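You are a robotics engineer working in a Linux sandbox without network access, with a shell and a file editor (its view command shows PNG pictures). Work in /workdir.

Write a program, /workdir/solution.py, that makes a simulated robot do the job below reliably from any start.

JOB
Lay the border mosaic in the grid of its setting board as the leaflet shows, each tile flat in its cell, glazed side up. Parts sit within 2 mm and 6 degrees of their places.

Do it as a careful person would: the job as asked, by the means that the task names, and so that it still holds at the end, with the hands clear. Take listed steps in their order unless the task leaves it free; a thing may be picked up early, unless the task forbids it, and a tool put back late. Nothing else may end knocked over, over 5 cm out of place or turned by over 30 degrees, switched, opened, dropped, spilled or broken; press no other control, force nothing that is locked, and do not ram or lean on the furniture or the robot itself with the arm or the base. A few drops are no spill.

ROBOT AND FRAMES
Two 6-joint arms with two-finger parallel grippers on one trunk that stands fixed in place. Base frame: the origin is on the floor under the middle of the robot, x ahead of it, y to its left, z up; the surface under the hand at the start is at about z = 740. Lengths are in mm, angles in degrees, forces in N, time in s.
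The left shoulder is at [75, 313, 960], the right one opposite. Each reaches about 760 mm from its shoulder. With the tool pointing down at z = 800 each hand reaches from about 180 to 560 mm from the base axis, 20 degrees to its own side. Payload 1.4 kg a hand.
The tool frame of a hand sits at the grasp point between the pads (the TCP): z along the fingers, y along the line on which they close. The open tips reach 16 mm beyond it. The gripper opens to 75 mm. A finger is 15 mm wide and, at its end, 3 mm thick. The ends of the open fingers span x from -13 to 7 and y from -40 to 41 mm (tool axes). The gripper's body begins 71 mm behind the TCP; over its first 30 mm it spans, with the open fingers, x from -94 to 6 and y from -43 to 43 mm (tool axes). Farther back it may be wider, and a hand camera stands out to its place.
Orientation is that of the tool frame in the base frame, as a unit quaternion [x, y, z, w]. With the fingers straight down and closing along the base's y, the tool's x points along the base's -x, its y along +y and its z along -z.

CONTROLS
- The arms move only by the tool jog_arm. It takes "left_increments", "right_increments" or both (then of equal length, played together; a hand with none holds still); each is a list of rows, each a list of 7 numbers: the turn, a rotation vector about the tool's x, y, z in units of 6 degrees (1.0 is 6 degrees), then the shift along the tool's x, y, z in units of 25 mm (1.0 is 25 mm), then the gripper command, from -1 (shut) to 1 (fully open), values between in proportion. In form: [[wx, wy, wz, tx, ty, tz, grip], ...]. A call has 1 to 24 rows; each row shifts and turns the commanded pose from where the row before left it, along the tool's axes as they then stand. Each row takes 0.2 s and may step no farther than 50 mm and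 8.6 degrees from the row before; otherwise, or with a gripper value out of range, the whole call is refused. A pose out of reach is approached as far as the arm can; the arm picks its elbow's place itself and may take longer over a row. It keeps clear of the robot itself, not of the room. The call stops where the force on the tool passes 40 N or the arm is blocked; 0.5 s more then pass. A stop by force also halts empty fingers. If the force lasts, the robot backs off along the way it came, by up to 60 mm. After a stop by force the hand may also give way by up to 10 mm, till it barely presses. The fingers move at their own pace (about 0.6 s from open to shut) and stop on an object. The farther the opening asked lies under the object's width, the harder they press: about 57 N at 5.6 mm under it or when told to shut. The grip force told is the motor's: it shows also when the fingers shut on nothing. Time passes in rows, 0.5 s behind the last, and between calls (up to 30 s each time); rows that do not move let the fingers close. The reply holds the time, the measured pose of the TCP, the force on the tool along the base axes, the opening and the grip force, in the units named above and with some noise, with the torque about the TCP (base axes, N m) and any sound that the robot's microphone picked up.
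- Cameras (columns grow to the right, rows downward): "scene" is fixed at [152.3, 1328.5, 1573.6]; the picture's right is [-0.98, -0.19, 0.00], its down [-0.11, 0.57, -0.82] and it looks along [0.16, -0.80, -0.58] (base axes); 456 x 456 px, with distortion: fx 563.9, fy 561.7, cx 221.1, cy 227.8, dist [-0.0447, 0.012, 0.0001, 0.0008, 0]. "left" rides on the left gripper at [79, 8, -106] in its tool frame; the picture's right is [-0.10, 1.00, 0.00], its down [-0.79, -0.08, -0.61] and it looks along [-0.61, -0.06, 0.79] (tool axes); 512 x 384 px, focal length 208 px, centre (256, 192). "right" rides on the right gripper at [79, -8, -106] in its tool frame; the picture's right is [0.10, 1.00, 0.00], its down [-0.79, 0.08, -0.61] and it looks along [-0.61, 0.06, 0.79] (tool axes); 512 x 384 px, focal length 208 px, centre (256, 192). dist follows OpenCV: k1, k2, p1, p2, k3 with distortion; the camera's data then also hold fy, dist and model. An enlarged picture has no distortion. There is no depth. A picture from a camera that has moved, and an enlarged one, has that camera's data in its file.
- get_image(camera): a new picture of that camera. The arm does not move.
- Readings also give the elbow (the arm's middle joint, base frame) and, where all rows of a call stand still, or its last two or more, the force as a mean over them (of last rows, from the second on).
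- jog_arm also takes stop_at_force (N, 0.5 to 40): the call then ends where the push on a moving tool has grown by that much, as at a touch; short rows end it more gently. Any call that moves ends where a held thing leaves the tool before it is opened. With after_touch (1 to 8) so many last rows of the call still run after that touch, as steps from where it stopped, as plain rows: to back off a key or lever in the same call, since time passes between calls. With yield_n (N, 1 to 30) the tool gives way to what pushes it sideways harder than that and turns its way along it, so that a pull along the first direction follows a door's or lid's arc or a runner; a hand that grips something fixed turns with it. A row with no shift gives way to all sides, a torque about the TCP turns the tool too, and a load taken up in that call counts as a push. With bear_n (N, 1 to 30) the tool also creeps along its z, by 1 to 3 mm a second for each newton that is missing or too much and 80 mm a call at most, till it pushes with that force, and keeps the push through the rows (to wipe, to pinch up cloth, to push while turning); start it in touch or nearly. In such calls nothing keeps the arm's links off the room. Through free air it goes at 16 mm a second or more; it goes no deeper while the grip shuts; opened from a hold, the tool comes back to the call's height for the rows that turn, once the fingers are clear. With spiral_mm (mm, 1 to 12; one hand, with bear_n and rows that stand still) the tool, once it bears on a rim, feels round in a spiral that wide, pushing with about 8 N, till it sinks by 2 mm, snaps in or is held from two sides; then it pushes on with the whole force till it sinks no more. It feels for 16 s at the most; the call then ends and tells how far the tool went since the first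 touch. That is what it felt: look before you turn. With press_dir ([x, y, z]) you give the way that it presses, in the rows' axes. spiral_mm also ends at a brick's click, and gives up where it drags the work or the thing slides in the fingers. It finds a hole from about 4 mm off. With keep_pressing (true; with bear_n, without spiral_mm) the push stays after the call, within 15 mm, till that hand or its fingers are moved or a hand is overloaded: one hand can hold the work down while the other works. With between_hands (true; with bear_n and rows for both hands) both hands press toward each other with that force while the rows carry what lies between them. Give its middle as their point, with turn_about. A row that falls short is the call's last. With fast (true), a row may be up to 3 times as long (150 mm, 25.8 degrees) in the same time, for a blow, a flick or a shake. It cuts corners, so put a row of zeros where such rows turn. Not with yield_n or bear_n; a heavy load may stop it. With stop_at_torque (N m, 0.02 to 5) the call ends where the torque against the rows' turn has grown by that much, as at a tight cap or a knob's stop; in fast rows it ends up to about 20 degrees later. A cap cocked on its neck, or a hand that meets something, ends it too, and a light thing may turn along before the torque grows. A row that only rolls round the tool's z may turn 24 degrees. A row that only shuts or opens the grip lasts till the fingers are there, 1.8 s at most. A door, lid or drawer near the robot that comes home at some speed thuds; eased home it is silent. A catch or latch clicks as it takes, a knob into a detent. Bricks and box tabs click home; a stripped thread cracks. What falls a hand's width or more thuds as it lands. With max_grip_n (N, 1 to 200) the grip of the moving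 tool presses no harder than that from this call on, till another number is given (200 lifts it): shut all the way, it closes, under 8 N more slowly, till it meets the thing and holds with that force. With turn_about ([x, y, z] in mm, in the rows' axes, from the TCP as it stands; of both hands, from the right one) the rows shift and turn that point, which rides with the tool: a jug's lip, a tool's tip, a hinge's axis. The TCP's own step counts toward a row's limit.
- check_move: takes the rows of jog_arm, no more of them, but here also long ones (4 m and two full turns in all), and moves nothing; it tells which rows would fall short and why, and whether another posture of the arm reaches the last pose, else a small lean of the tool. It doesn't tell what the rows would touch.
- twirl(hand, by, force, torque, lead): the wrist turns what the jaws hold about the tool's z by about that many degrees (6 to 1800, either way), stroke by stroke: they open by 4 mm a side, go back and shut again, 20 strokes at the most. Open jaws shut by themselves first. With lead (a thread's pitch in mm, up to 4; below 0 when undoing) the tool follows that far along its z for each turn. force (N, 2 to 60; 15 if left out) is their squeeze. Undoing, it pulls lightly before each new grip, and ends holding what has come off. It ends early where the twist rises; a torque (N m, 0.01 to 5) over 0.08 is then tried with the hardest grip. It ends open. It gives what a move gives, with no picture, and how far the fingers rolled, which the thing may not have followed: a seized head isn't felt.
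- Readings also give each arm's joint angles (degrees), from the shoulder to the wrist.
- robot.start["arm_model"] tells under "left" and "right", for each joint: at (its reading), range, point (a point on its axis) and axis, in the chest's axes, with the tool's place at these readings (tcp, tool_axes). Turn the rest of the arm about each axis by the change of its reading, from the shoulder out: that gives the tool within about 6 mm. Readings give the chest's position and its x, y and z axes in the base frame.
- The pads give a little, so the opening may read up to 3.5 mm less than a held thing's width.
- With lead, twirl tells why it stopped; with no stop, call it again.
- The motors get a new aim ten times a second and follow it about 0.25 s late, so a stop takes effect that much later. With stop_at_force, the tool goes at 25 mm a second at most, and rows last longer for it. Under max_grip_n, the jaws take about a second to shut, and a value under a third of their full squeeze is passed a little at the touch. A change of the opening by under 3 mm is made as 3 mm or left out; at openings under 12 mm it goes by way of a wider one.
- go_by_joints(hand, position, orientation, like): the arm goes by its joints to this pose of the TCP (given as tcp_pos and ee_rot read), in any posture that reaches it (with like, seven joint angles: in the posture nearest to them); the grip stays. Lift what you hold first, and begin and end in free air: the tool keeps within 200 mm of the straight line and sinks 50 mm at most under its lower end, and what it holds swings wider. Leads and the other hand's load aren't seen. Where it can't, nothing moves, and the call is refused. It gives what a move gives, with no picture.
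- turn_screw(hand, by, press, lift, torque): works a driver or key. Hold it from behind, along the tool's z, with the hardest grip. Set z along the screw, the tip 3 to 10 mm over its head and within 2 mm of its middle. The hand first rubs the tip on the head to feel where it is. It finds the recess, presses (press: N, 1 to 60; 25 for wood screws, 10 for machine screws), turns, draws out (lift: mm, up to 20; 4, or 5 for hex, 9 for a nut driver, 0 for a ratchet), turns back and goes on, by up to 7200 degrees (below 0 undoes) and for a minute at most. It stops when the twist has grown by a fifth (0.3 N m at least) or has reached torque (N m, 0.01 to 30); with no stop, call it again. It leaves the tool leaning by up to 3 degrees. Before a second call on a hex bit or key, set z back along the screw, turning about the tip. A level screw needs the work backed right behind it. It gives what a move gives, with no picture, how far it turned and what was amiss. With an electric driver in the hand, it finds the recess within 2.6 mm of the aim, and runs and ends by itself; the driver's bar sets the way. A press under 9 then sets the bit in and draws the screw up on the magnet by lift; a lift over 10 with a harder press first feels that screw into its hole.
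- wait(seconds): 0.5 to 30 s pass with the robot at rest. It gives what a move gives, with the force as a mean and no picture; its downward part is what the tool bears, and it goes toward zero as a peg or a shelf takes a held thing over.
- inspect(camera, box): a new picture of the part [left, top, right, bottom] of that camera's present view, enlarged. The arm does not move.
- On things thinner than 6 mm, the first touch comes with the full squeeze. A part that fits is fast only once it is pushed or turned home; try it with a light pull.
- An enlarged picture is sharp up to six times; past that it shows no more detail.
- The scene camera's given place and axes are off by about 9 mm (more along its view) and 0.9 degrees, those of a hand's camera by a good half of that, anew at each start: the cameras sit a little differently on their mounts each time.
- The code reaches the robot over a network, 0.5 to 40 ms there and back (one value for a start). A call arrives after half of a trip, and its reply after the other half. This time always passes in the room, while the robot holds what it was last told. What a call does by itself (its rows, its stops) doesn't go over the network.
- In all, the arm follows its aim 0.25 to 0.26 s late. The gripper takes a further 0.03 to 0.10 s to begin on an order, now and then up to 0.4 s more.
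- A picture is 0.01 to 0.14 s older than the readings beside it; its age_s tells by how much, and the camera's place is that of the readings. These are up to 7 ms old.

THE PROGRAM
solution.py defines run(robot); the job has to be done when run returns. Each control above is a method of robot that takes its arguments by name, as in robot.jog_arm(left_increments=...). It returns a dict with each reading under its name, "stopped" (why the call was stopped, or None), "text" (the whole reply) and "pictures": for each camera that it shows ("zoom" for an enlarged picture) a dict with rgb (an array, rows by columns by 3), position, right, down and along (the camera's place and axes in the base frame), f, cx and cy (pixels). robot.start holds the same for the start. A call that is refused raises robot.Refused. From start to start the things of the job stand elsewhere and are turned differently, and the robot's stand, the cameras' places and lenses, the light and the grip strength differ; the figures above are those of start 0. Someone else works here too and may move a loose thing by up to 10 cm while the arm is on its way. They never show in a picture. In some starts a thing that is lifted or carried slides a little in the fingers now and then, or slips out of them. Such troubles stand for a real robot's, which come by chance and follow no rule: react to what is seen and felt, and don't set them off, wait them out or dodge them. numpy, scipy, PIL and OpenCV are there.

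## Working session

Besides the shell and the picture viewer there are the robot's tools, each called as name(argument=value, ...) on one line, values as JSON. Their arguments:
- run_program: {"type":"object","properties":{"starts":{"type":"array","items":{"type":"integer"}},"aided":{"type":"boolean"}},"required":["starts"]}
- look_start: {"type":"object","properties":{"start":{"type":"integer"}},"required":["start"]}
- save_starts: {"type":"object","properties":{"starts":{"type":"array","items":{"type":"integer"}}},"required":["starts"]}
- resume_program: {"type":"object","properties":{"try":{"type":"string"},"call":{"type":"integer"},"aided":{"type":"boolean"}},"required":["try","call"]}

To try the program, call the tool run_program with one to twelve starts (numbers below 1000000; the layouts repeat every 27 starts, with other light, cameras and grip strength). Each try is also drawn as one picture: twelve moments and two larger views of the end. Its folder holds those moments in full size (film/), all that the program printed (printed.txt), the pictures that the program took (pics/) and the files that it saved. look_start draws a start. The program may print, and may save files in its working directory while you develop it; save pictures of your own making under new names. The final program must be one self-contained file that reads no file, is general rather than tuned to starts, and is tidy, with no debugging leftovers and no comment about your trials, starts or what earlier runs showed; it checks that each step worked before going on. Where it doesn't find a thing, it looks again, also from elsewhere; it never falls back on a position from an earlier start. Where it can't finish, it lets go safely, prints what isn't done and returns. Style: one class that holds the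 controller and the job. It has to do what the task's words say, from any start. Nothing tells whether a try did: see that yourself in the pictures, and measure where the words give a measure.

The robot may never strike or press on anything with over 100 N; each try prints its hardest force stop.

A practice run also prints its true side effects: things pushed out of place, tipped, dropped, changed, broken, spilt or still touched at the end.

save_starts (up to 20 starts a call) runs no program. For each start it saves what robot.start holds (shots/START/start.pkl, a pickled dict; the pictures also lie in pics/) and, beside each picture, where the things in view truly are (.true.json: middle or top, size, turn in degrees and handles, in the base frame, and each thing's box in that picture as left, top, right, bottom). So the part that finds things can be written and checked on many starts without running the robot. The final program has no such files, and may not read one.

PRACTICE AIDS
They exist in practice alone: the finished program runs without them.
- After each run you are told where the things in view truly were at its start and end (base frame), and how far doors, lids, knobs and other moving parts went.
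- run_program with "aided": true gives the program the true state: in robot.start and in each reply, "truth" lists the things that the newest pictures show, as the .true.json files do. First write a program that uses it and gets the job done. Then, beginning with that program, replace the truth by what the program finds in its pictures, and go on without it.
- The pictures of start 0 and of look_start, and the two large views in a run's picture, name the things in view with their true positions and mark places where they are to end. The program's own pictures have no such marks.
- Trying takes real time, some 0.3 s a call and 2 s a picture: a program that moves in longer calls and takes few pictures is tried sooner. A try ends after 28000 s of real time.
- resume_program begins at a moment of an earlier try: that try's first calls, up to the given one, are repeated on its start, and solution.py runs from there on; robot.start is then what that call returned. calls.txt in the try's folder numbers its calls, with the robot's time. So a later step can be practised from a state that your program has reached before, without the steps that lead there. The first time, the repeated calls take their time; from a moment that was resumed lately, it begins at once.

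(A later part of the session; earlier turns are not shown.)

```bash
cd /workdir && sed -n 1,420p solution.py
```

```text
"""Lays the border mosaic into the grid of its setting board.

Lengths are in mm and angles in degrees. Poses are 4 x 4 matrices. The frame of a tile sits in the
middle of its underside; that of the board in the middle of its grid, with x along it and z up.
"""
from collections import Counter
from contextlib import suppress
from itertools import groupby, product
from types import SimpleNamespace as Record

import cv2
import numpy as np
from numpy.linalg import inv, norm
from scipy.ndimage import gaussian_filter1d, map_coordinates, maximum_filter1d
from scipy.optimize import least_squares, linprog
from scipy.spatial.transform import Rotation


# ------------------------------------------------------------------------------------ geometry

def pose(rotation=np.eye(3), position=(0, 0, 0)):
    matrix = np.eye(4)
    matrix[:3, :3], matrix[:3, 3] = rotation, np.ravel(position)
    return matrix


def shift(x=0, y=0, z=0):
    return pose(position=(x, y, z))


def turn(axis, angle):
    c, s = np.cos(np.radians(angle)), np.sin(np.radians(angle))
    i, j = {"x": (1, 2), "y": (2, 0), "z": (0, 1)}[axis]
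    matrix = np.eye(4)
    matrix[i, i], matrix[i, j], matrix[j, i], matrix[j, j] = c, -s, s, c
    return matrix


def to_vector(matrix):
    """A pose as its position and rotation vector."""
    return np.r_[matrix[:3, 3], Rotation.from_matrix(matrix[:3, :3]).as_rotvec(degrees=True)]


def from_vector(vector):
    return pose(cv2.Rodrigues(np.radians(vector[3:]))[0], vector[:3])


def apply(matrix, points):
    return np.asarray(points) @ matrix[:3, :3].T + matrix[:3, 3]


def unit(vectors):
    return vectors / (norm(vectors, axis=-1, keepdims=True) + 1e-12)


def heading(vector):
    return np.degrees(np.arctan2(vector[1], vector[0]))


def slope(matrix):
    """The angle between a frame's z and the vertical."""
    return np.degrees(np.arccos(np.clip(matrix[2, 2], -1, 1)))


def level(matrix, z):
    """The frame laid flat at height z."""
    return shift(*matrix[:2, 3], z) @ turn("z", heading(matrix[:, 0]))


def at_height(points, z):
    return np.c_[points, np.full(len(points), z)]


def outward(outline):
    """The outward normals of the sides of a counter-clockwise outline."""
    along = unit(np.roll(outline, -1, 0) - outline)
    return np.c_[along[:, 1], -along[:, 0]]


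def inset(outline, margin):
    after = outward(outline)
    before = np.roll(after, 1, 0)
    return outline - margin * (before + after) / (1 + (before * after).sum(1))[:, None]


def round_about(outline, count):
    """So many points on each side of an outline."""
    return np.linspace(outline, np.roll(outline, 1, 0), count, endpoint=False).reshape(-1, 2)


def prism(outline, bottom, top):
    return np.r_[at_height(outline, bottom), at_height(outline, top)]


def rectangle(length, width):
    return np.array([[-1, -1], [1, -1], [1, 1], [-1, 1]]) * [length / 2, width / 2]


def project(view, points):
    """The pixels of points that are given in the camera's frame."""
    return view.centre + view.f * points[..., :2] / np.maximum(points[..., 2:], 1)


def backproject(view, eye, pixels, z):
    """Where the rays through these pixels meet the height z."""
    rays = at_height((np.reshape(pixels, (-1, 2)) - view.centre) / view.f, 1) @ eye[:3, :3].T
    return eye[:3, 3] + rays * ((z - eye[2, 3]) / np.minimum(rays[:, 2], -1e-3))[:, None]


def sample(channel, pixels):
    return map_coordinates(channel, [pixels[..., 1] - 0.5, pixels[..., 0] - 0.5], order=1, mode="nearest")


def in_picture(view, pixels, margin):
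    return ((pixels > margin) & (pixels < np.array(view.rgb.shape[1::-1]) - margin)).all(-1)


# ------------------------------------------------------------------------------------ the mosaic

JOINT, RIB_WIDTH, RIB_CREST, RIB_HEIGHT, BOARD_THICKNESS = 3.0, 2.0, 0.7, 4.0, 22.0
GRID, BOARD = (282.0, 97.0), (322.0, 137.0)
BISCUIT, INLAY = 2.5, 0.5  # the height of a tile's unglazed foot, and the size of a lozenge's inlay
SETTLING = 0.8  # the floor of the cells lies so far under the board's frame


def make_shape(name, colour, rings, outline, turns):
    """A tile as it lies on one of its faces: rings round its body, and the outline that it covers."""
    return Record(name=name, colour=colour, rings=rings, outline=outline, turns=turns, stripe=None,
                  height=rings[..., 2].max(), radius=norm(outline, axis=1).max(), foot=at_height(outline, 0),
                  rim=at_height(round_about(outline, 6), 0))


def turned_over(kind, side, angle):
    """A tile rolled over one of its sides by 90 or 180 degrees; from the pose tipped it falls a quarter turn back."""
    rings = apply(turn("x", -angle) @ turn("z", 90 - heading(outward(kind.outline)[side])), kind.rings)
    low, high = rings.min((0, 1)), rings.max((0, 1))
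    if angle == 90:
        rings = rings - np.r_[(low + high)[:2] / 2, low[2]]
        shape = make_shape(kind.name + " on its side", kind.colour, rings, rectangle(*(high - low)[:2]), (0,))
        shape.stripe = np.linspace(*(rings[0] + rings[1])[np.argsort(rings[0, :, 2])[-2:]] / 2, 24)[2:-2]
    else:
        rings = rings - [0, 0, low[2]]
        shape = make_shape(kind.name + " upside down", "yellow", rings, rings[0, ::-1, :2], kind.turns)
    roll = turn("x", heading([shape.height / 2, -shape.outline[:, 1].min()]) + 11)
    shape.upright, shape.tipped = kind, shift(z=-apply(roll, rings)[..., 2].min()) @ roll
    return shape


def tile_kind(name, colour, cell, side, height=11.0, bevel=0.8, turns=(0, 180)):
    """A kind of tile, from the middle lines of the ribs round its cell and a side on which it can stand."""
    cell = np.array(cell, float)
    outline = inset(cell, JOINT / 2)
    moments = cv2.moments(outline.astype(np.float32))
    middle = np.array([moments["m10"], moments["m01"]]) / moments["m00"]
    outline = outline - middle
    rings = np.array([at_height(inset(outline, margin), z) for margin, z in
                      ((0, 0), (0, BISCUIT), (0, height - bevel), (0.3 * bevel, height - 0.3 * bevel),
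                       (bevel, height))])
    kind = make_shape(name, colour, rings, outline, turns)
    kind.cell, kind.middle, kind.upright = cell - middle, middle, kind
    kind.shapes = [kind, turned_over(kind, side, 90), turned_over(kind, side, 180)]
    return kind


LOZENGE = tile_kind("lozenge", "black", [(24, 0), (0, 33.5), (-24, 0), (0, -33.5)], 0)
WHITE = tile_kind("white corner", "white", [(24, 0), (0, -33.5), (38, -33.5), (38, 0)], 2, turns=(0,))
YELLOW = tile_kind("yellow corner", "yellow", [(24, 0), (38, 0), (38, 33.5), (0, 33.5)], 1, turns=(0,))
WIDE = tile_kind("wide bar", "blue", rectangle(27, 67), 1)
NARROW = tile_kind("narrow bar", "grey", rectangle(19, 67), 1)
PENCIL = tile_kind("pencil", "black", rectangle(141, 15), 0, height=14.0, bevel=4.0)

# The leaflet's steps in their order: the kind of tile, and x, y and turn of each of its cells.
STEPS = [(LOZENGE, [(-76, 0, 0), (65, 0, 0)]),
         (WHITE, list(product((-76, 65), [0], (0, 180)))),
         (YELLOW, list(product((-76, 65), [0], (0, 180)))),
         (WIDE, [(-127.5, 0, 0), (13.5, 0, 0)]),
         (NARROW, [(-28.5, 0, 0), (-9.5, 0, 0), (112.5, 0, 0), (131.5, 0, 0)]),
         (PENCIL, list(product((-70.5, 70.5), (-41, 41), [0])))]
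KINDS = [kind for kind, _ in STEPS]


def make_cells():
    return [Record(kind=kind, pose=shift(x, y) @ turn("z", angle) @ shift(*kind.middle), tile=None,
                   seated=False, done=False, rubs=0) for kind, places in STEPS for x, y, angle in places]


def nearest_turn(kind, place, tile):
    """Of the poses in which a tile covers the same place, the one nearest to the pose tile."""
    return min((place @ turn("z", angle) for angle in kind.turns),
               key=lambda option: norm(to_vector(inv(tile) @ option)[3:]))


def perches(kind):
    """The poses, in its cell's frame, in which a tile lies with one of its sides on a rib."""
    for normal in outward(kind.outline):
        depths, facing = kind.outline @ normal, turn("z", heading(normal))
        tilt = turn("y", -np.degrees(np.arcsin(RIB_HEIGHT / np.ptp(depths))))
        yield facing @ shift(depths.min() + 2.5, 0, -SETTLING) @ tilt @ shift(-depths.min()) @ inv(facing)


def rib_samples():
    """Points on the middle lines of the ribs, away from crossings, and the ribs' directions."""
    points, directions = [], []
    for cell in make_cells():
        corners = apply(cell.pose, at_height(cell.kind.cell, RIB_HEIGHT / 4))
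        for a, b in zip(corners, np.roll(corners, -1, 0)):
            for distance in np.arange(0, norm(b - a), 0.5):
                points.append(a + unit(b - a) * distance)
                directions.append(unit(b - a))
    points, directions = np.array(points), np.array(directions)
    free, kept = np.ones(len(points), bool), []
    for i in range(len(points)):
        if free[i]:
            distance = norm(points - points[i], axis=1)
            if (abs(directions[distance < 4] @ directions[i]) > 0.99).all():
                kept.append(i)
                free &= distance > 2.4
    return points[kept], directions[kept]


RIB_POINTS, RIB_DIRECTIONS = rib_samples()


# ------------------------------------------------------------------------------------ fitting

def hidden_by(kind, tile, eye, points):
    """Which points lie behind or in a tile, seen from the point eye."""
    local = inv(tile)
    eye, rays = apply(local, eye), apply(local, points) - apply(local, eye)
    sides = outward(kind.outline)
    normals = np.r_[at_height(sides, 0), [[0, 0, 1], [0, 0, -1]]]
    limits = np.r_[(sides * kind.outline).sum(1), kind.height, 0]
    speed = rays @ normals.T + 1e-12
    when = (limits - normals @ eye) / speed
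    enter, leave = np.where(speed < 0, when, 0).max(1), np.where(speed > 0, when, 1).min(1)
    return enter < np.minimum(leave, 1)


def across(view, seen, points, directions):
    """For points on lines of a thing: pixels, the lines' directions and normals, pixels per mm."""
    local = apply(seen, points)
    pixels = project(view, local)
    along = unit(project(view, apply(seen, points + 0.1 * directions)) - pixels)
    return pixels, along, along[:, ::-1] * [-1, 1], view.f / np.maximum(local[:, 2], 1)


def pixel_jacobian(view, seen, points, normals):
    """How far the points' pixels go along the normals as the thing moves in its own frame."""
    local = apply(seen, points)
    pull = np.c_[normals, -(normals * local[:, :2]).sum(1) / local[:, 2]] * view.f / local[:, 2:] @ seen[:3, :3]
    return np.c_[pull, np.radians(np.cross(points, pull))]


def adjust(view, seen, points, normals, targets, noise, prior, spread):
    """Moves a thing's pose in the camera till its points lie on the lines found; also gives the misses in pixels."""
    stiffness = np.diag(1 / np.square(spread))
    for _ in range(4):
        miss = targets - (project(view, apply(seen, points)) * normals).sum(1)
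        jacobian = pixel_jacobian(view, seen, points, normals)
        weight = 1 / noise ** 2 / (1 + (miss / noise) ** 2) ** 2
        pull = jacobian.T @ (miss * weight) + stiffness @ to_vector(inv(seen) @ prior)
        seen = seen @ from_vector(np.linalg.solve(jacobian.T @ (jacobian * weight[:, None]) + stiffness, pull))
    return seen, miss


def orange(view):
    return (view.rgb[..., 0] - view.rgb[..., 1]) / (view.rgb[..., 0] + 25) > 0.13


def rib_middles(profile, offsets):
    """In profiles across ribs: the offsets of their middles, and which profiles show one."""
    redness = profile[0] - profile[1]
    floor = np.percentile(redness, 15, axis=1, keepdims=True)
    peak = redness.max(1, keepdims=True) - floor
    mass = np.clip((redness - floor) / (peak + 1e-3) - 0.25, 0, 0.4)
    return (mass * offsets).sum(1) / (mass.sum(1) + 1e-9), (peak[:, 0] > 15) & (mass[:, 0] + mass[:, -1] == 0)


def brinks(profile, offsets):
    """In profiles out of the faces of tiles: the offsets at which they darken most, and which profiles do so."""
    fall = -gaussian_filter1d(profile[1] + profile[2], 1.0, axis=1, order=1, mode="nearest")
    mass = np.maximum(fall - 0.7 * fall.max(1, keepdims=True), 0)
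    mass *= abs(np.arange(fall.shape[1]) - fall.argmax(1)[:, None]) < 4
    return (mass * offsets).sum(1) / (mass.sum(1) + 1e-9), (fall.max(1) > 3) & (mass[:, 0] + mass[:, -1] == 0)


def fit_board(view, seen, spread, reaches, visible=slice(None), pivot=(0, 0, 0), rims=np.zeros((2, 0, 3))):
    """Refines the board's pose in the camera on its ribs and the rims of laid tiles, searching ever less far."""
    points, directions = RIB_POINTS[visible], RIB_DIRECTIONS[visible]
    sight = inv(seen)[:3, 3] - points
    steepness = sight[:, 2] / (abs(np.cross(directions, sight)[:, 2]) + 1e-6)
    middle = np.maximum(RIB_HEIGHT / 2 - (RIB_WIDTH - RIB_CREST) / 4 * steepness, RIB_HEIGHT / 4)
    points, directions = np.r_[np.c_[points[:, :2], middle], rims[0]] - pivot, np.r_[directions, rims[1]]
    is_rib = np.arange(len(points)) < len(middle)
    prior = seen = seen @ shift(*pivot)
    for reach in reaches:
        pixels, along, normals, scale = across(view, seen, points, directions)
        offsets = np.linspace(-1, 1, 41) * ((reach + 1.0 + is_rib) * scale + 1.5)[:, None]
        line = pixels[:, None] + offsets[..., None] * normals[:, None]
        profile = [sum(sample(view.rgb[..., c], line + (k * scale[:, None] * along)[:, None])
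                       for k in (-0.7, 0, 0.7)) / 3 for c in range(3)]
        places, good = np.where(is_rib, rib_middles(profile, offsets), brinks(profile, offsets))
        shown = in_picture(view, pixels, 6)
        good = shown & (good > 0)
        if good.sum() < 8:
            return None
        targets, noise = (pixels * normals).sum(1) + places, (0.25 * reach + 0.15 * ~is_rib) * scale + 0.1
        seen, miss = adjust(view, seen, points[good], normals[good], targets[good], noise[good], prior, spread)
    matched = (abs(miss) < 0.25 * scale[good] + 0.15).sum()
    return Record(pose=seen @ shift(*-np.array(pivot)), matched=matched, share=matched / shown.sum())


def search_ribs(view, seen, reach):
    """The board's pose in the camera, from a guess that may be off by reach."""
    distance = cv2.distanceTransform((~orange(view)).astype(np.uint8), cv2.DIST_L2, 3)
    steps = np.arange(-reach, reach + 1, 2.0)
    moves = at_height(np.array(list(product(steps, steps))), 0)
    guesses = []
    for angle, z in product((-4, -2, 0, 2, 4), (-reach / 2, 0, reach / 2)):
        turned = seen @ turn("z", angle) @ shift(z=z)
        local = apply(turned, RIB_POINTS[::4] + moves[:, None])
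        pixels = project(view, local)
        near = np.maximum(1 - sample(distance, pixels) * local[..., 2] / view.f / 3, 0)
        scores = (near * in_picture(view, pixels, 0)).sum(1)
        guesses.append((scores.max(), turned @ shift(*moves[scores.argmax()])))
    guesses.sort(key=lambda guess: -guess[0])
    fits = [fit_board(view, guess, [10, 10, 10, 3, 3, 3], (4, 4, 3, 3, 2, 1.5, 1, 1)) for _, guess in guesses[:3]]
    return max(filter(None, fits), key=lambda fit: fit.matched, default=None)


def grid_pixels(view):
    """The pixels of the largest orange thing in a picture."""
    mask = orange(view)
    count, labels = cv2.connectedComponents(cv2.dilate(mask.astype(np.uint8), np.ones((5, 5))))
    rows, columns = np.nonzero(mask & (labels == np.bincount(labels[mask], minlength=count).argmax()))
    return np.c_[columns, rows] + 0.5


def find_grid(view, eye, z):
    """The board's pose in a camera that sees all four corners of the grid."""
    pixels = grid_pixels(view)
    if len(pixels) < 200:
        return None
    points = backproject(view, eye, pixels, z)[:, :2]
    _, size, angle = cv2.minAreaRect(points.astype(np.float32))
    lens = np.array([[view.f, 0, view.centre[0]], [0, view.f, view.centre[1]], [0, 0, 1]])
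    fits = []
    for flip in (0, 180):
        local = points @ turn("z", angle + flip + 90 * (size[1] > size[0]))[:2, :2]
        corners = pixels[(local @ rectangle(2, 2).T).argmax(0)]
        model = at_height(rectangle(*GRID), RIB_HEIGHT / 2)
        _, rotation, position = cv2.solvePnP(model, corners, lens, None, flags=cv2.SOLVEPNP_SQPNP)
        fits.append(search_ribs(view, pose(cv2.Rodrigues(rotation)[0], position), 6))
    fits = [fit for fit in fits if fit and fit.matched > 0.65 * len(RIB_POINTS) and slope(eye @ fit.pose) < 15]
    return max(fits, key=lambda fit: fit.matched, default=None)


def finger_apex(view, near, radius):
    """The pixel of the end of the dark finger that reaches up to within radius of the pixel near."""
    brightness = cv2.GaussianBlur(view.rgb.max(2), (0, 0), 0.8)
    height, width = brightness.shape
    left, right = np.clip([near[0] - radius, near[0] + radius], 0, width).astype(int)
    top, bottom = np.clip([near[1] - radius, near[1] + 2 * radius], 0, height).astype(int)
    patch = brightness[top:bottom, left:right]
    limit = (np.percentile(patch[-10:], 5) + np.median(patch[:len(patch) // 3])) / 2
    count, labels = cv2.connectedComponents((patch < limit).astype(np.uint8))
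    finger = labels == 1 + np.bincount(labels[-1], minlength=count + 1)[1:].argmax()
    rows, columns = np.nonzero(finger)
    if len(rows) < 100 or rows.min() == 0:
        return None
    end = rows < rows.min() + 0.008 * view.f
    if columns[end].min() == 0 or columns[end].max() == patch.shape[1] - 1:
        return None
    return np.array([left + columns[end].mean(), top + rows[end].mean()]) + 0.5


def tile_edges(kind, view, seen):
    """Middles, directions and half lengths of short pieces of the edges that a camera sees of a tile."""
    eye, rings, edges = inv(seen)[:3, 3], kind.rings, []
    rise = np.diff(rings, axis=0)
    facing = (unit(np.cross(np.roll(rings[1:], -1, 1) - rings[1:], rise)) * unit(eye - rings[1:])).sum(2)
    for i, j in zip(range(4), (1, 2, 3, 0)):
        pixels, _, normals, _ = across(view, seen, rings[:, [i, j]].mean(1), unit(rings[:, j] - rings[:, i]))
        faces = np.r_[(rings[0, 0] - eye) @ rise[0, 0], facing[:, i], (eye - rings[-1, 0]) @ rise[0, 0]] > 0
        places = []
        for ring, place, shown in zip(rings, pixels @ normals[0], faces[:-1] | faces[1:]):
            if shown and all(abs(place - other) > 2.5 for other in places):
                places.append(place)
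                edges.append((ring[i], ring[j]))
        if max(facing[0, i], facing[0, j]) > 0.1:
            edges.append((rings[0, j], rings[2, j]))
        if kind is LOZENGE:
            edges.append(tuple(at_height(kind.outline[[i, j]] * INLAY, kind.height)))
    return short_pieces(edges)


def short_pieces(edges):
    pieces = []
    for a, b in edges:
        count = int(np.ceil(norm(b - a) / 5))
        half = (norm(b - a) - 1) / count / 2
        pieces += [(*(a + unit(b - a) * (0.5 + (2 * k + 1) * half)), *unit(b - a), half) for k in range(count)]
    pieces = np.reshape(pieces, (-1, 7))
    return pieces[:, :3], pieces[:, 3:6], pieces[:, 6]


def edge_candidates(view, seen, points, directions, halves, reach):
    """The strongest steps in colour across each piece of an edge: offsets in pixels and strengths."""
    _, _, normals, scale = across(view, seen, points, directions)
    spread = np.linspace(-0.85, 0.85, 7)[:, None, None] * halves[:, None] * directions
    offsets = np.arange(-1, 1, 0.5 / (reach * scale.max() + 3)) * (reach * scale.max() + 3)
    line = project(view, apply(seen, points + spread))[:, :, None] + offsets[:, None] * normals[:, None]
    profile = np.stack([sample(view.rgb[..., c], line).mean(0) for c in range(3)], -1)
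    step = 2 * gaussian_filter1d(profile, 1.6, axis=1, order=1, mode="nearest")
    step = np.sqrt((step ** 2).mean(-1) + 4 * step.var(-1))
    before, middle, after = step[:, :-2], step[:, 1:-1], step[:, 2:]
    peaks = np.where((middle > before) & (middle >= after), middle, 0)
    places = offsets[1:-1] + 0.25 * (before - after) / np.minimum(before - 2 * middle + after, -1e-6)
    halo = peaks < 0.3 * maximum_filter1d(peaks, 15, axis=1)
    peaks = np.where(halo, 0, peaks)
```

```bash
cd /workdir && cat > solution.py <<'EOF'
import time
def run(robot):
    print("begin", time.strftime("%H:%M:%S"))
    for i in range(8):
        robot.get_image(camera="left")
    print("end", time.strftime("%H:%M:%S"))
EOF
```

```text
(no output)
```

run_program(starts=[0,1,2,3,4,5,6,7], aided=true)

```text
start 0: the program ran to its end; ended at 0 s after 8 calls; force stops 0; side effects: none; picture: runs/049_start0/film.png
truly, at the start (base frame, mm): wide bar tile middle [304.0, -132.0, 745.0], turned 87.0 degrees; lozenge tile middle [479.0, -101.0, 745.0], turned -88.0 degrees; narrow bar tile middle [426.0, 580.0, 745.0], turned -11.0 degrees; narrow bar tile middle [502.0, 66.0, 745.0], turned -178.0 degrees; corner tile middle [402.0, -4.0, 745.0], turned 153.0 degrees; corner tile middle [542.0, -12.0, 745.0], turned 125.0 degrees; corner tile middle [308.0, 497.0, 745.0], turned -77.0 degrees; corner tile middle [427.0, 662.0, 745.0], turned -29.0 degrees; pencil tile middle [235.0, 115.0, 747.0], turned 118.0 degrees; pencil tile middle [467.0, 144.0, 747.0], turned -88.0 degrees; wide bar tile middle [335.0, 662.0, 745.0], turned -96.0 degrees; lozenge tile middle [657.0, 494.0, 745.0], turned -165.0 degrees; narrow bar tile middle [233.0, -39.0, 745.0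], turned -52.0 degrees; narrow bar tile middle [390.0, -138.0, 745.0], turned 100.0 degrees; corner tile middle [507.0, 548.0, 745.0], turned 48.0 degrees; corner tile middle [559.0, 473.0, 745.0], turned 52.0 degrees
truly, at the end (base frame, mm): wide bar tile middle [304.0, -132.0, 745.0], turned 87.0 degrees; lozenge tile middle [479.0, -101.0, 745.0], turned -88.0 degrees; narrow bar tile middle [426.0, 580.0, 745.0], turned -11.0 degrees; narrow bar tile middle [502.0, 66.0, 745.0], turned -178.0 degrees; corner tile middle [402.0, -4.0, 745.0], turned 153.0 degrees; corner tile middle [542.0, -12.0, 745.0], turned 125.0 degrees; corner tile middle [308.0, 497.0, 745.0], turned -77.0 degrees; corner tile middle [427.0, 662.0, 745.0], turned -29.0 degrees; pencil tile middle [235.0, 115.0, 747.0], turned 118.0 degrees; pencil tile middle [467.0, 144.0, 747.0], turned -88.0 degrees; wide bar tile middle [335.0, 662.0, 745.0], turned -96.0 degrees; lozenge tile middle [657.0, 494.0, 745.0], turned -165.0 degrees; narrow bar tile middle [233.0, -39.0, 745.0], turned -52.0 degrees; narrow bar tile middle [390.0, -138.0, 745.0], turned 100.0 degrees; corner tile middle [507.0, 548.0, 745.0], turned 48.0 degrees; corner tile middle [559.0, 473.0, 745.0], turned 52.0 degrees
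begin 08:05:22
end 08:05:26

start 1: the program ran to its end; ended at 0 s after 8 calls; force stops 0; side effects: none; picture: runs/049_start1/film.png
truly, at the start (base frame, mm): wide bar tile middle [344.0, -124.0, 745.0], turned 112.0 degrees; lozenge tile middle [639.0, -314.0, 745.0], turned -95.0 degrees; narrow bar tile middle [527.0, 489.0, 745.0], turned -34.0 degrees; narrow bar tile middle [673.0, -88.0, 745.0], turned 177.0 degrees; corner tile middle [278.0, -188.0, 745.0], turned -6.0 degrees; corner tile middle [531.0, -260.0, 745.0], turned -54.0 degrees; corner tile middle [528.0, 390.0, 745.0], turned -111.0 degrees; corner tile middle [600.0, 654.0, 745.0], turned 102.0 degrees; pencil tile middle [445.0, -168.0, 747.0], turned -104.0 degrees; pencil tile middle [282.0, 180.0, 747.0], turned 76.0 degrees; wide bar tile middle [291.0, 370.0, 745.0], turned 166.0 degrees; lozenge tile middle [272.0, 534.0, 745.0], turned 101.0 degrees; narrow bar tile middle [453.0, -344.0, 745.0], turned 148.0 degrees; narrow bar tile middle [623.0, -34.0, 745.0], turned -170.0 degrees; corner tile middle [374.0, 536.0, 745.0], turned 42.0 degrees; corner tile middle [626.0, 450.0, 745.0], turned -130.0 degrees
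truly, at the end (base frame, mm): wide bar tile middle [344.0, -124.0, 745.0], turned 112.0 degrees; lozenge tile middle [639.0, -314.0, 745.0], turned -95.0 degrees; narrow bar tile middle [527.0, 489.0, 745.0], turned -34.0 degrees; narrow bar tile middle [673.0, -88.0, 745.0], turned 177.0 degrees; corner tile middle [278.0, -188.0, 745.0], turned -6.0 degrees; corner tile middle [531.0, -260.0, 745.0], turned -54.0 degrees; corner tile middle [528.0, 390.0, 745.0], turned -111.0 degrees; corner tile middle [600.0, 654.0, 745.0], turned 102.0 degrees; pencil tile middle [445.0, -168.0, 747.0], turned -104.0 degrees; pencil tile middle [282.0, 180.0, 747.0], turned 76.0 degrees; wide bar tile middle [291.0, 370.0, 745.0], turned 166.0 degrees; lozenge tile middle [272.0, 534.0, 745.0], turned 101.0 degrees; narrow bar tile middle [453.0, -344.0, 745.0], turned 148.0 degrees; narrow bar tile middle [623.0, -34.0, 745.0], turned -170.0 degrees; corner tile middle [374.0, 536.0, 745.0], turned 42.0 degrees; corner tile middle [626.0, 450.0, 745.0], turned -130.0 degrees
begin 08:04:48
end 08:04:52

start 2: the program ran to its end; ended at 0 s after 8 calls; force stops 0; side effects: none; picture: runs/049_start2/film.png
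truly, at the start (base frame, mm): wide bar tile middle [257.0, -218.0, 745.0], turned 130.0 degrees; lozenge tile middle [236.0, 46.0, 745.0], turned 141.0 degrees; narrow bar tile middle [218.0, 565.0, 745.0], turned 22.0 degrees; narrow bar tile middle [463.0, 36.0, 745.0], turned -178.0 degrees; corner tile middle [445.0, -37.0, 745.0], turned -113.0 degrees; corner tile middle [586.0, 49.0, 745.0], turned -80.0 degrees; corner tile middle [258.0, 459.0, 745.0], turned -86.0 degrees; corner tile middle [670.0, 552.0, 745.0], turned -148.0 degrees; pencil tile middle [535.0, 261.0, 747.0], turned -100.0 degrees; pencil tile middle [635.0, -106.0, 747.0], turned -122.0 degrees; wide bar tile middle [298.0, 562.0, 745.0], turned 119.0 degrees; lozenge tile middle [462.0, 572.0, 745.0], turned 72.0 degrees; narrow bar tile middle [309.0, -23.0, 745.0], turned -96.0 degrees; narrow bar tile middle [394.0, -159.0, 745.0], turned -131.0 degrees; corner tile middle [383.0, 635.0, 745.0], turned 153.0 degrees; corner tile middle [246.0, 300.0, 745.0], turned 103.0 degrees
truly, at the end (base frame, mm): wide bar tile middle [257.0, -218.0, 745.0], turned 130.0 degrees; lozenge tile middle [236.0, 46.0, 745.0], turned 141.0 degrees; narrow bar tile middle [218.0, 565.0, 745.0], turned 22.0 degrees; narrow bar tile middle [463.0, 36.0, 745.0], turned -178.0 degrees; corner tile middle [445.0, -37.0, 745.0], turned -113.0 degrees; corner tile middle [586.0, 49.0, 745.0], turned -80.0 degrees; corner tile middle [258.0, 459.0, 745.0], turned -86.0 degrees; corner tile middle [670.0, 552.0, 745.0], turned -148.0 degrees; pencil tile middle [535.0, 261.0, 747.0], turned -100.0 degrees; pencil tile middle [635.0, -106.0, 747.0], turned -122.0 degrees; wide bar tile middle [298.0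, 562.0, 745.0], turned 119.0 degrees; lozenge tile middle [462.0, 572.0, 745.0], turned 72.0 degrees; narrow bar tile middle [309.0, -23.0, 745.0], turned -96.0 degrees; narrow bar tile middle [394.0, -159.0, 745.0], turned -131.0 degrees; corner tile middle [383.0, 635.0, 745.0], turned 153.0 degrees; corner tile middle [246.0, 300.0, 745.0], turned 103.0 degrees
begin 08:04:48
end 08:04:54

start 3: the program ran to its end; ended at 0 s after 8 calls; force stops 0; side effects: none; picture: runs/049_start3/film.png
truly, at the start (base frame, mm): wide bar tile middle [311.0, -100.0, 745.0], turned 130.0 degrees; lozenge tile middle [616.0, -116.0, 745.0], turned -111.0 degrees; narrow bar tile middle [718.0, 432.0, 745.0], turned 160.0 degrees; narrow bar tile middle [327.0, -209.0, 745.0], turned -35.0 degrees; corner tile middle [543.0, -127.0, 745.0], turned -165.0 degrees; corner tile middle [417.0, -331.0, 745.0], turned 83.0 degrees; corner tile middle [434.0, 367.0, 745.0], turned -119.0 degrees; corner tile middle [542.0, 304.0, 745.0], turned -6.0 degrees; pencil tile middle [568.0, 198.0, 747.0], turned -80.0 degrees; pencil tile middle [546.0, 21.0, 747.0], turned -77.0 degrees; wide bar tile middle [546.0, 441.0, 745.0], turned -148.0 degrees; lozenge tile middle [428.0, 454.0, 745.0], turned -96.0 degrees; narrow bar tile middle [403.0, -204.0, 745.0], turned -151.0 degrees; narrow bar tile middle [280.0, 6.0, 745.0], turned -67.0 degrees; corner tile middle [305.0, 616.0, 745.0], turned -87.0 degrees; corner tile middle [275.0, 417.0, 745.0], turned 31.0 degrees
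truly, at the end (base frame, mm): wide bar tile middle [311.0, -100.0, 745.0], turned 130.0 degrees; lozenge tile middle [616.0, -116.0, 745.0], turned -111.0 degrees; narrow bar tile middle [718.0, 432.0, 745.0], turned 160.0 degrees; narrow bar tile middle [327.0, -209.0, 745.0], turned -35.0 degrees; corner tile middle [543.0, -127.0, 745.0], turned -165.0 degrees; corner tile middle [417.0, -331.0, 745.0], turned 83.0 degrees; corner tile middle [434.0, 367.0, 745.0], turned -119.0 degrees; corner tile middle [542.0, 304.0, 745.0], turned -6.0 degrees; pencil tile middle [568.0, 198.0, 747.0], turned -80.0 degrees; pencil tile middle [546.0, 21.0, 747.0], turned -77.0 degrees; wide bar tile middle [546.0, 441.0, 745.0], turned -148.0 degrees; lozenge tile middle [428.0, 454.0, 745.0], turned -96.0 degrees; narrow bar tile middle [403.0, -204.0, 745.0], turned -151.0 degrees; narrow bar tile middle [280.0, 6.0, 745.0], turned -67.0 degrees; corner tile middle [305.0, 616.0, 745.0], turned -87.0 degrees; corner tile middle [275.0, 417.0, 745.0], turned 31.0 degrees
begin 08:05:22
end 08:05:26

start 4: the program ran to its end; ended at 0 s after 8 calls; force stops 0; side effects: none; picture: runs/049_start4/film.png
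truly, at the start (base frame, mm): wide bar tile middle [556.0, -240.0, 745.0], turned 125.0 degrees; lozenge tile middle [534.0, -109.0, 745.0], turned -65.0 degrees; narrow bar tile middle [572.0, 396.0, 745.0], turned 166.0 degrees; narrow bar tile middle [606.0, -353.0, 745.0], turned 13.0 degrees; corner tile middle [293.0, -145.0, 745.0], turned 86.0 degrees; corner tile middle [260.0, -331.0, 745.0], turned 96.0 degrees; corner tile middle [304.0, 371.0, 745.0], turned -112.0 degrees; corner tile middle [230.0, 463.0, 745.0], turned -129.0 degrees; pencil tile middle [514.0, 222.0, 747.0], turned -63.0 degrees; pencil tile middle [221.0, 76.0, 747.0], turned 67.0 degrees; wide bar tile middle [225.0, 559.0, 745.0], turned -99.0 degrees; lozenge tile middle [349.0, 452.0, 745.0], turned 77.0 degrees; narrow bar tile middle [440.0, -219.0, 745.0], turned 108.0 degrees; narrow bar tile middle [401.0, -332.0, 745.0], turned 22.0 degrees; corner tile middle [431.0, 397.0, 745.0], turned 73.0 degrees; corner tile middle [217.0, 195.0, 745.0], turned 105.0 degrees
truly, at the end (base frame, mm): wide bar tile middle [556.0, -240.0, 745.0], turned 125.0 degrees; lozenge tile middle [534.0, -109.0, 745.0], turned -65.0 degrees; narrow bar tile middle [572.0, 396.0, 745.0], turned 166.0 degrees; narrow bar tile middle [606.0, -353.0, 745.0], turned 13.0 degrees; corner tile middle [293.0, -145.0, 745.0], turned 86.0 degrees; corner tile middle [260.0, -331.0, 745.0], turned 96.0 degrees; corner tile middle [304.0, 371.0, 745.0], turned -112.0 degrees; corner tile middle [230.0, 463.0, 745.0], turned -129.0 degrees; pencil tile middle [514.0, 222.0, 747.0], turned -63.0 degrees; pencil tile middle [221.0, 76.0, 747.0], turned 67.0 degrees; wide bar tile middle [225.0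, 559.0, 745.0], turned -99.0 degrees; lozenge tile middle [349.0, 452.0, 745.0], turned 77.0 degrees; narrow bar tile middle [440.0, -219.0, 745.0], turned 108.0 degrees; narrow bar tile middle [401.0, -332.0, 745.0], turned 22.0 degrees; corner tile middle [431.0, 397.0, 745.0], turned 73.0 degrees; corner tile middle [217.0, 195.0, 745.0], turned 105.0 degrees
begin 08:04:48
end 08:04:53

start 5: the program ran to its end; ended at 0 s after 8 calls; force stops 0; side effects: none; picture: runs/049_start5/film.png
truly, at the start (base frame, mm): wide bar tile middle [546.0, -20.0, 745.0], turned 152.0 degrees; lozenge tile middle [375.0, -67.0, 745.0], turned -106.0 degrees; narrow bar tile middle [383.0, 722.0, 745.0], turned -2.0 degrees; narrow bar tile middle [630.0, -151.0, 745.0], turned -66.0 degrees; corner tile middle [360.0, -247.0, 745.0], turned -51.0 degrees; corner tile middle [550.0, -189.0, 745.0], turned -177.0 degrees; corner tile middle [443.0, 496.0, 745.0], turned -107.0 degrees; corner tile middle [320.0, 545.0, 745.0], turned 55.0 degrees; pencil tile middle [484.0, -69.0, 747.0], turned 103.0 degrees; pencil tile middle [469.0, 56.0, 747.0], turned -178.0 degrees; wide bar tile middle [477.0, 386.0, 745.0], turned -66.0 degrees; lozenge tile middle [504.0, 674.0, 745.0], turned 146.0 degrees; narrow bar tile middle [550.0, 258.0, 745.0], turned 31.0 degrees; narrow bar tile middle [240.0, -25.0, 745.0], turned 78.0 degrees; corner tile middle [293.0, 644.0, 745.0], turned 133.0 degrees; corner tile middle [503.0, 492.0, 745.0], turned -170.0 degrees
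truly, at the end (base frame, mm): wide bar tile middle [546.0, -20.0, 745.0], turned 152.0 degrees; lozenge tile middle [375.0, -67.0, 745.0], turned -106.0 degrees; narrow bar tile middle [383.0, 722.0, 745.0], turned -2.0 degrees; narrow bar tile middle [630.0, -151.0, 745.0], turned -66.0 degrees; corner tile middle [360.0, -247.0, 745.0], turned -51.0 degrees; corner tile middle [550.0, -189.0, 745.0], turned -177.0 degrees; corner tile middle [443.0, 496.0, 745.0], turned -107.0 degrees; corner tile middle [320.0, 545.0, 745.0], turned 55.0 degrees; pencil tile middle [484.0, -69.0, 747.0], turned 103.0 degrees; pencil tile middle [469.0, 56.0, 747.0], turned -178.0 degrees; wide bar tile middle [477.0, 386.0, 745.0], turned -66.0 degrees; lozenge tile middle [504.0, 674.0, 745.0], turned 146.0 degrees; narrow bar tile middle [550.0, 258.0, 745.0], turned 31.0 degrees; narrow bar tile middle [240.0, -25.0, 745.0], turned 78.0 degrees; corner tile middle [293.0, 644.0, 745.0], turned 133.0 degrees; corner tile middle [503.0, 492.0, 745.0], turned -170.0 degrees
begin 08:04:48
end 08:04:53

start 6: the program ran to its end; ended at 0 s after 8 calls; force stops 0; side effects: none; picture: runs/049_start6/film.png
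truly, at the start (base frame, mm): wide bar tile middle [319.0, 15.0, 745.0], turned -88.0 degrees; lozenge tile middle [508.0, 16.0, 745.0], turned -10.0 degrees; narrow bar tile middle [577.0, 608.0, 745.0], turned -172.0 degrees; narrow bar tile middle [365.0, -59.0, 745.0], turned -112.0 degrees; corner tile middle [348.0, -197.0, 745.0], turned -84.0 degrees; corner tile middle [496.0, -105.0, 745.0], turned -49.0 degrees; corner tile middle [487.0, 357.0, 745.0], turned -93.0 degrees; corner tile middle [501.0, 630.0, 745.0], turned 20.0 degrees; pencil tile middle [548.0, 246.0, 747.0], turned -86.0 degrees; pencil tile middle [508.0, 164.0, 747.0], turned -89.0 degrees; wide bar tile middle [254.0, 681.0, 745.0], turned 122.0 degrees; lozenge tile middle [497.0, 474.0, 745.0], turned 28.0 degrees; narrow bar tile middle [609.0, -24.0, 745.0], turned 111.0 degrees; narrow bar tile middle [259.0, -72.0, 745.0], turned -124.0 degrees; corner tile middle [211.0, 582.0, 745.0], turned -107.0 degrees; corner tile middle [572.0, 535.0, 745.0], turned 139.0 degrees
truly, at the end (base frame, mm): wide bar tile middle [319.0, 15.0, 745.0], turned -88.0 degrees; lozenge tile middle [508.0, 16.0, 745.0], turned -10.0 degrees; narrow bar tile middle [577.0, 608.0, 745.0], turned -172.0 degrees; narrow bar tile middle [365.0, -59.0, 745.0], turned -112.0 degrees; corner tile middle [348.0, -197.0, 745.0], turned -84.0 degrees; corner tile middle [496.0, -105.0, 745.0], turned -49.0 degrees; corner tile middle [487.0, 357.0, 745.0], turned -93.0 degrees; corner tile middle [501.0, 630.0, 745.0], turned 20.0 degrees; pencil tile middle [548.0, 246.0, 747.0], turned -86.0 degrees; pencil tile middle [508.0, 164.0, 747.0], turned -89.0 degrees; wide bar tile middle [254.0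, 681.0, 745.0], turned 122.0 degrees; lozenge tile middle [497.0, 474.0, 745.0], turned 28.0 degrees; narrow bar tile middle [609.0, -24.0, 745.0], turned 111.0 degrees; narrow bar tile middle [259.0, -72.0, 745.0], turned -124.0 degrees; corner tile middle [211.0, 582.0, 745.0], turned -107.0 degrees; corner tile middle [572.0, 535.0, 745.0], turned 139.0 degrees
begin 08:05:19
end 08:05:24

start 7: the program ran to its end; ended at 0 s after 8 calls; force stops 0; side effects: none; picture: runs/049_start7/film.png
truly, at the start (base frame, mm): wide bar tile middle [351.0, -249.0, 745.0], turned 93.0 degrees; lozenge tile middle [559.0, 131.0, 745.0], turned 52.0 degrees; narrow bar tile middle [612.0, 579.0, 745.0], turned -130.0 degrees; narrow bar tile middle [552.0, -154.0, 745.0], turned -29.0 degrees; corner tile middle [466.0, -321.0, 745.0], turned 134.0 degrees; corner tile middle [384.0, -7.0, 745.0], turned 93.0 degrees; corner tile middle [457.0, 413.0, 745.0], turned -100.0 degrees; corner tile middle [524.0, 621.0, 745.0], turned 172.0 degrees; pencil tile middle [572.0, 0.0, 747.0], turned 73.0 degrees; pencil tile middle [525.0, 250.0, 747.0], turned 159.0 degrees; wide bar tile middle [317.0, 459.0, 745.0], turned -169.0 degrees; lozenge tile middle [453.0, 535.0, 745.0], turned -100.0 degrees; narrow bar tile middle [308.0, -24.0, 745.0], turned -71.0 degrees; narrow bar tile middle [462.0, -132.0, 745.0], turned -163.0 degrees; corner tile middle [373.0, 637.0, 745.0], turned 3.0 degrees; corner tile middle [248.0, 528.0, 745.0], turned -169.0 degrees
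truly, at the end (base frame, mm): wide bar tile middle [351.0, -249.0, 745.0], turned 93.0 degrees; lozenge tile middle [559.0, 131.0, 745.0], turned 52.0 degrees; narrow bar tile middle [612.0, 579.0, 745.0], turned -130.0 degrees; narrow bar tile middle [552.0, -154.0, 745.0], turned -29.0 degrees; corner tile middle [466.0, -321.0, 745.0], turned 134.0 degrees; corner tile middle [384.0, -7.0, 745.0], turned 93.0 degrees; corner tile middle [457.0, 413.0, 745.0], turned -100.0 degrees; corner tile middle [524.0, 621.0, 745.0], turned 172.0 degrees; pencil tile middle [572.0, 0.0, 747.0], turned 73.0 degrees; pencil tile middle [525.0, 250.0, 747.0], turned 159.0 degrees; wide bar tile middle [317.0, 459.0, 745.0], turned -169.0 degrees; lozenge tile middle [453.0, 535.0, 745.0], turned -100.0 degrees; narrow bar tile middle [308.0, -24.0, 745.0], turned -71.0 degrees; narrow bar tile middle [462.0, -132.0, 745.0], turned -163.0 degrees; corner tile middle [373.0, 637.0, 745.0], turned 3.0 degrees; corner tile middle [248.0, 528.0, 745.0], turned -169.0 degrees
begin 08:05:22
end 08:05:26
```

```bash
cd /workdir; cp /tmp/final_v14.py solution.py; for d in runs/049_*; do echo $d $(cat $d/printed.txt); done
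```

```text
runs/049_start0 begin 08:05:22 end 08:05:26
runs/049_start1 begin 08:04:48 end 08:04:52
runs/049_start2 begin 08:04:48 end 08:04:54
runs/049_start3 begin 08:05:22 end 08:05:26
runs/049_start4 begin 08:04:48 end 08:04:53
runs/049_start5 begin 08:04:48 end 08:04:53
runs/049_start6 begin 08:05:19 end 08:05:24
runs/049_start7 begin 08:05:22 end 08:05:26
```

```bash
cd /workdir && cmp solution.py /tmp/final_v14.py && python3 -c "import solution; print('ok')" && tail -8 solution.py
```

```text
ok
        for arm in self.arms * 2:
            with suppress(Trouble, self.robot.Refused):
                self.put_back()
                self.park(arm)


def run(robot):
    MosaicSetter(robot).run()
```

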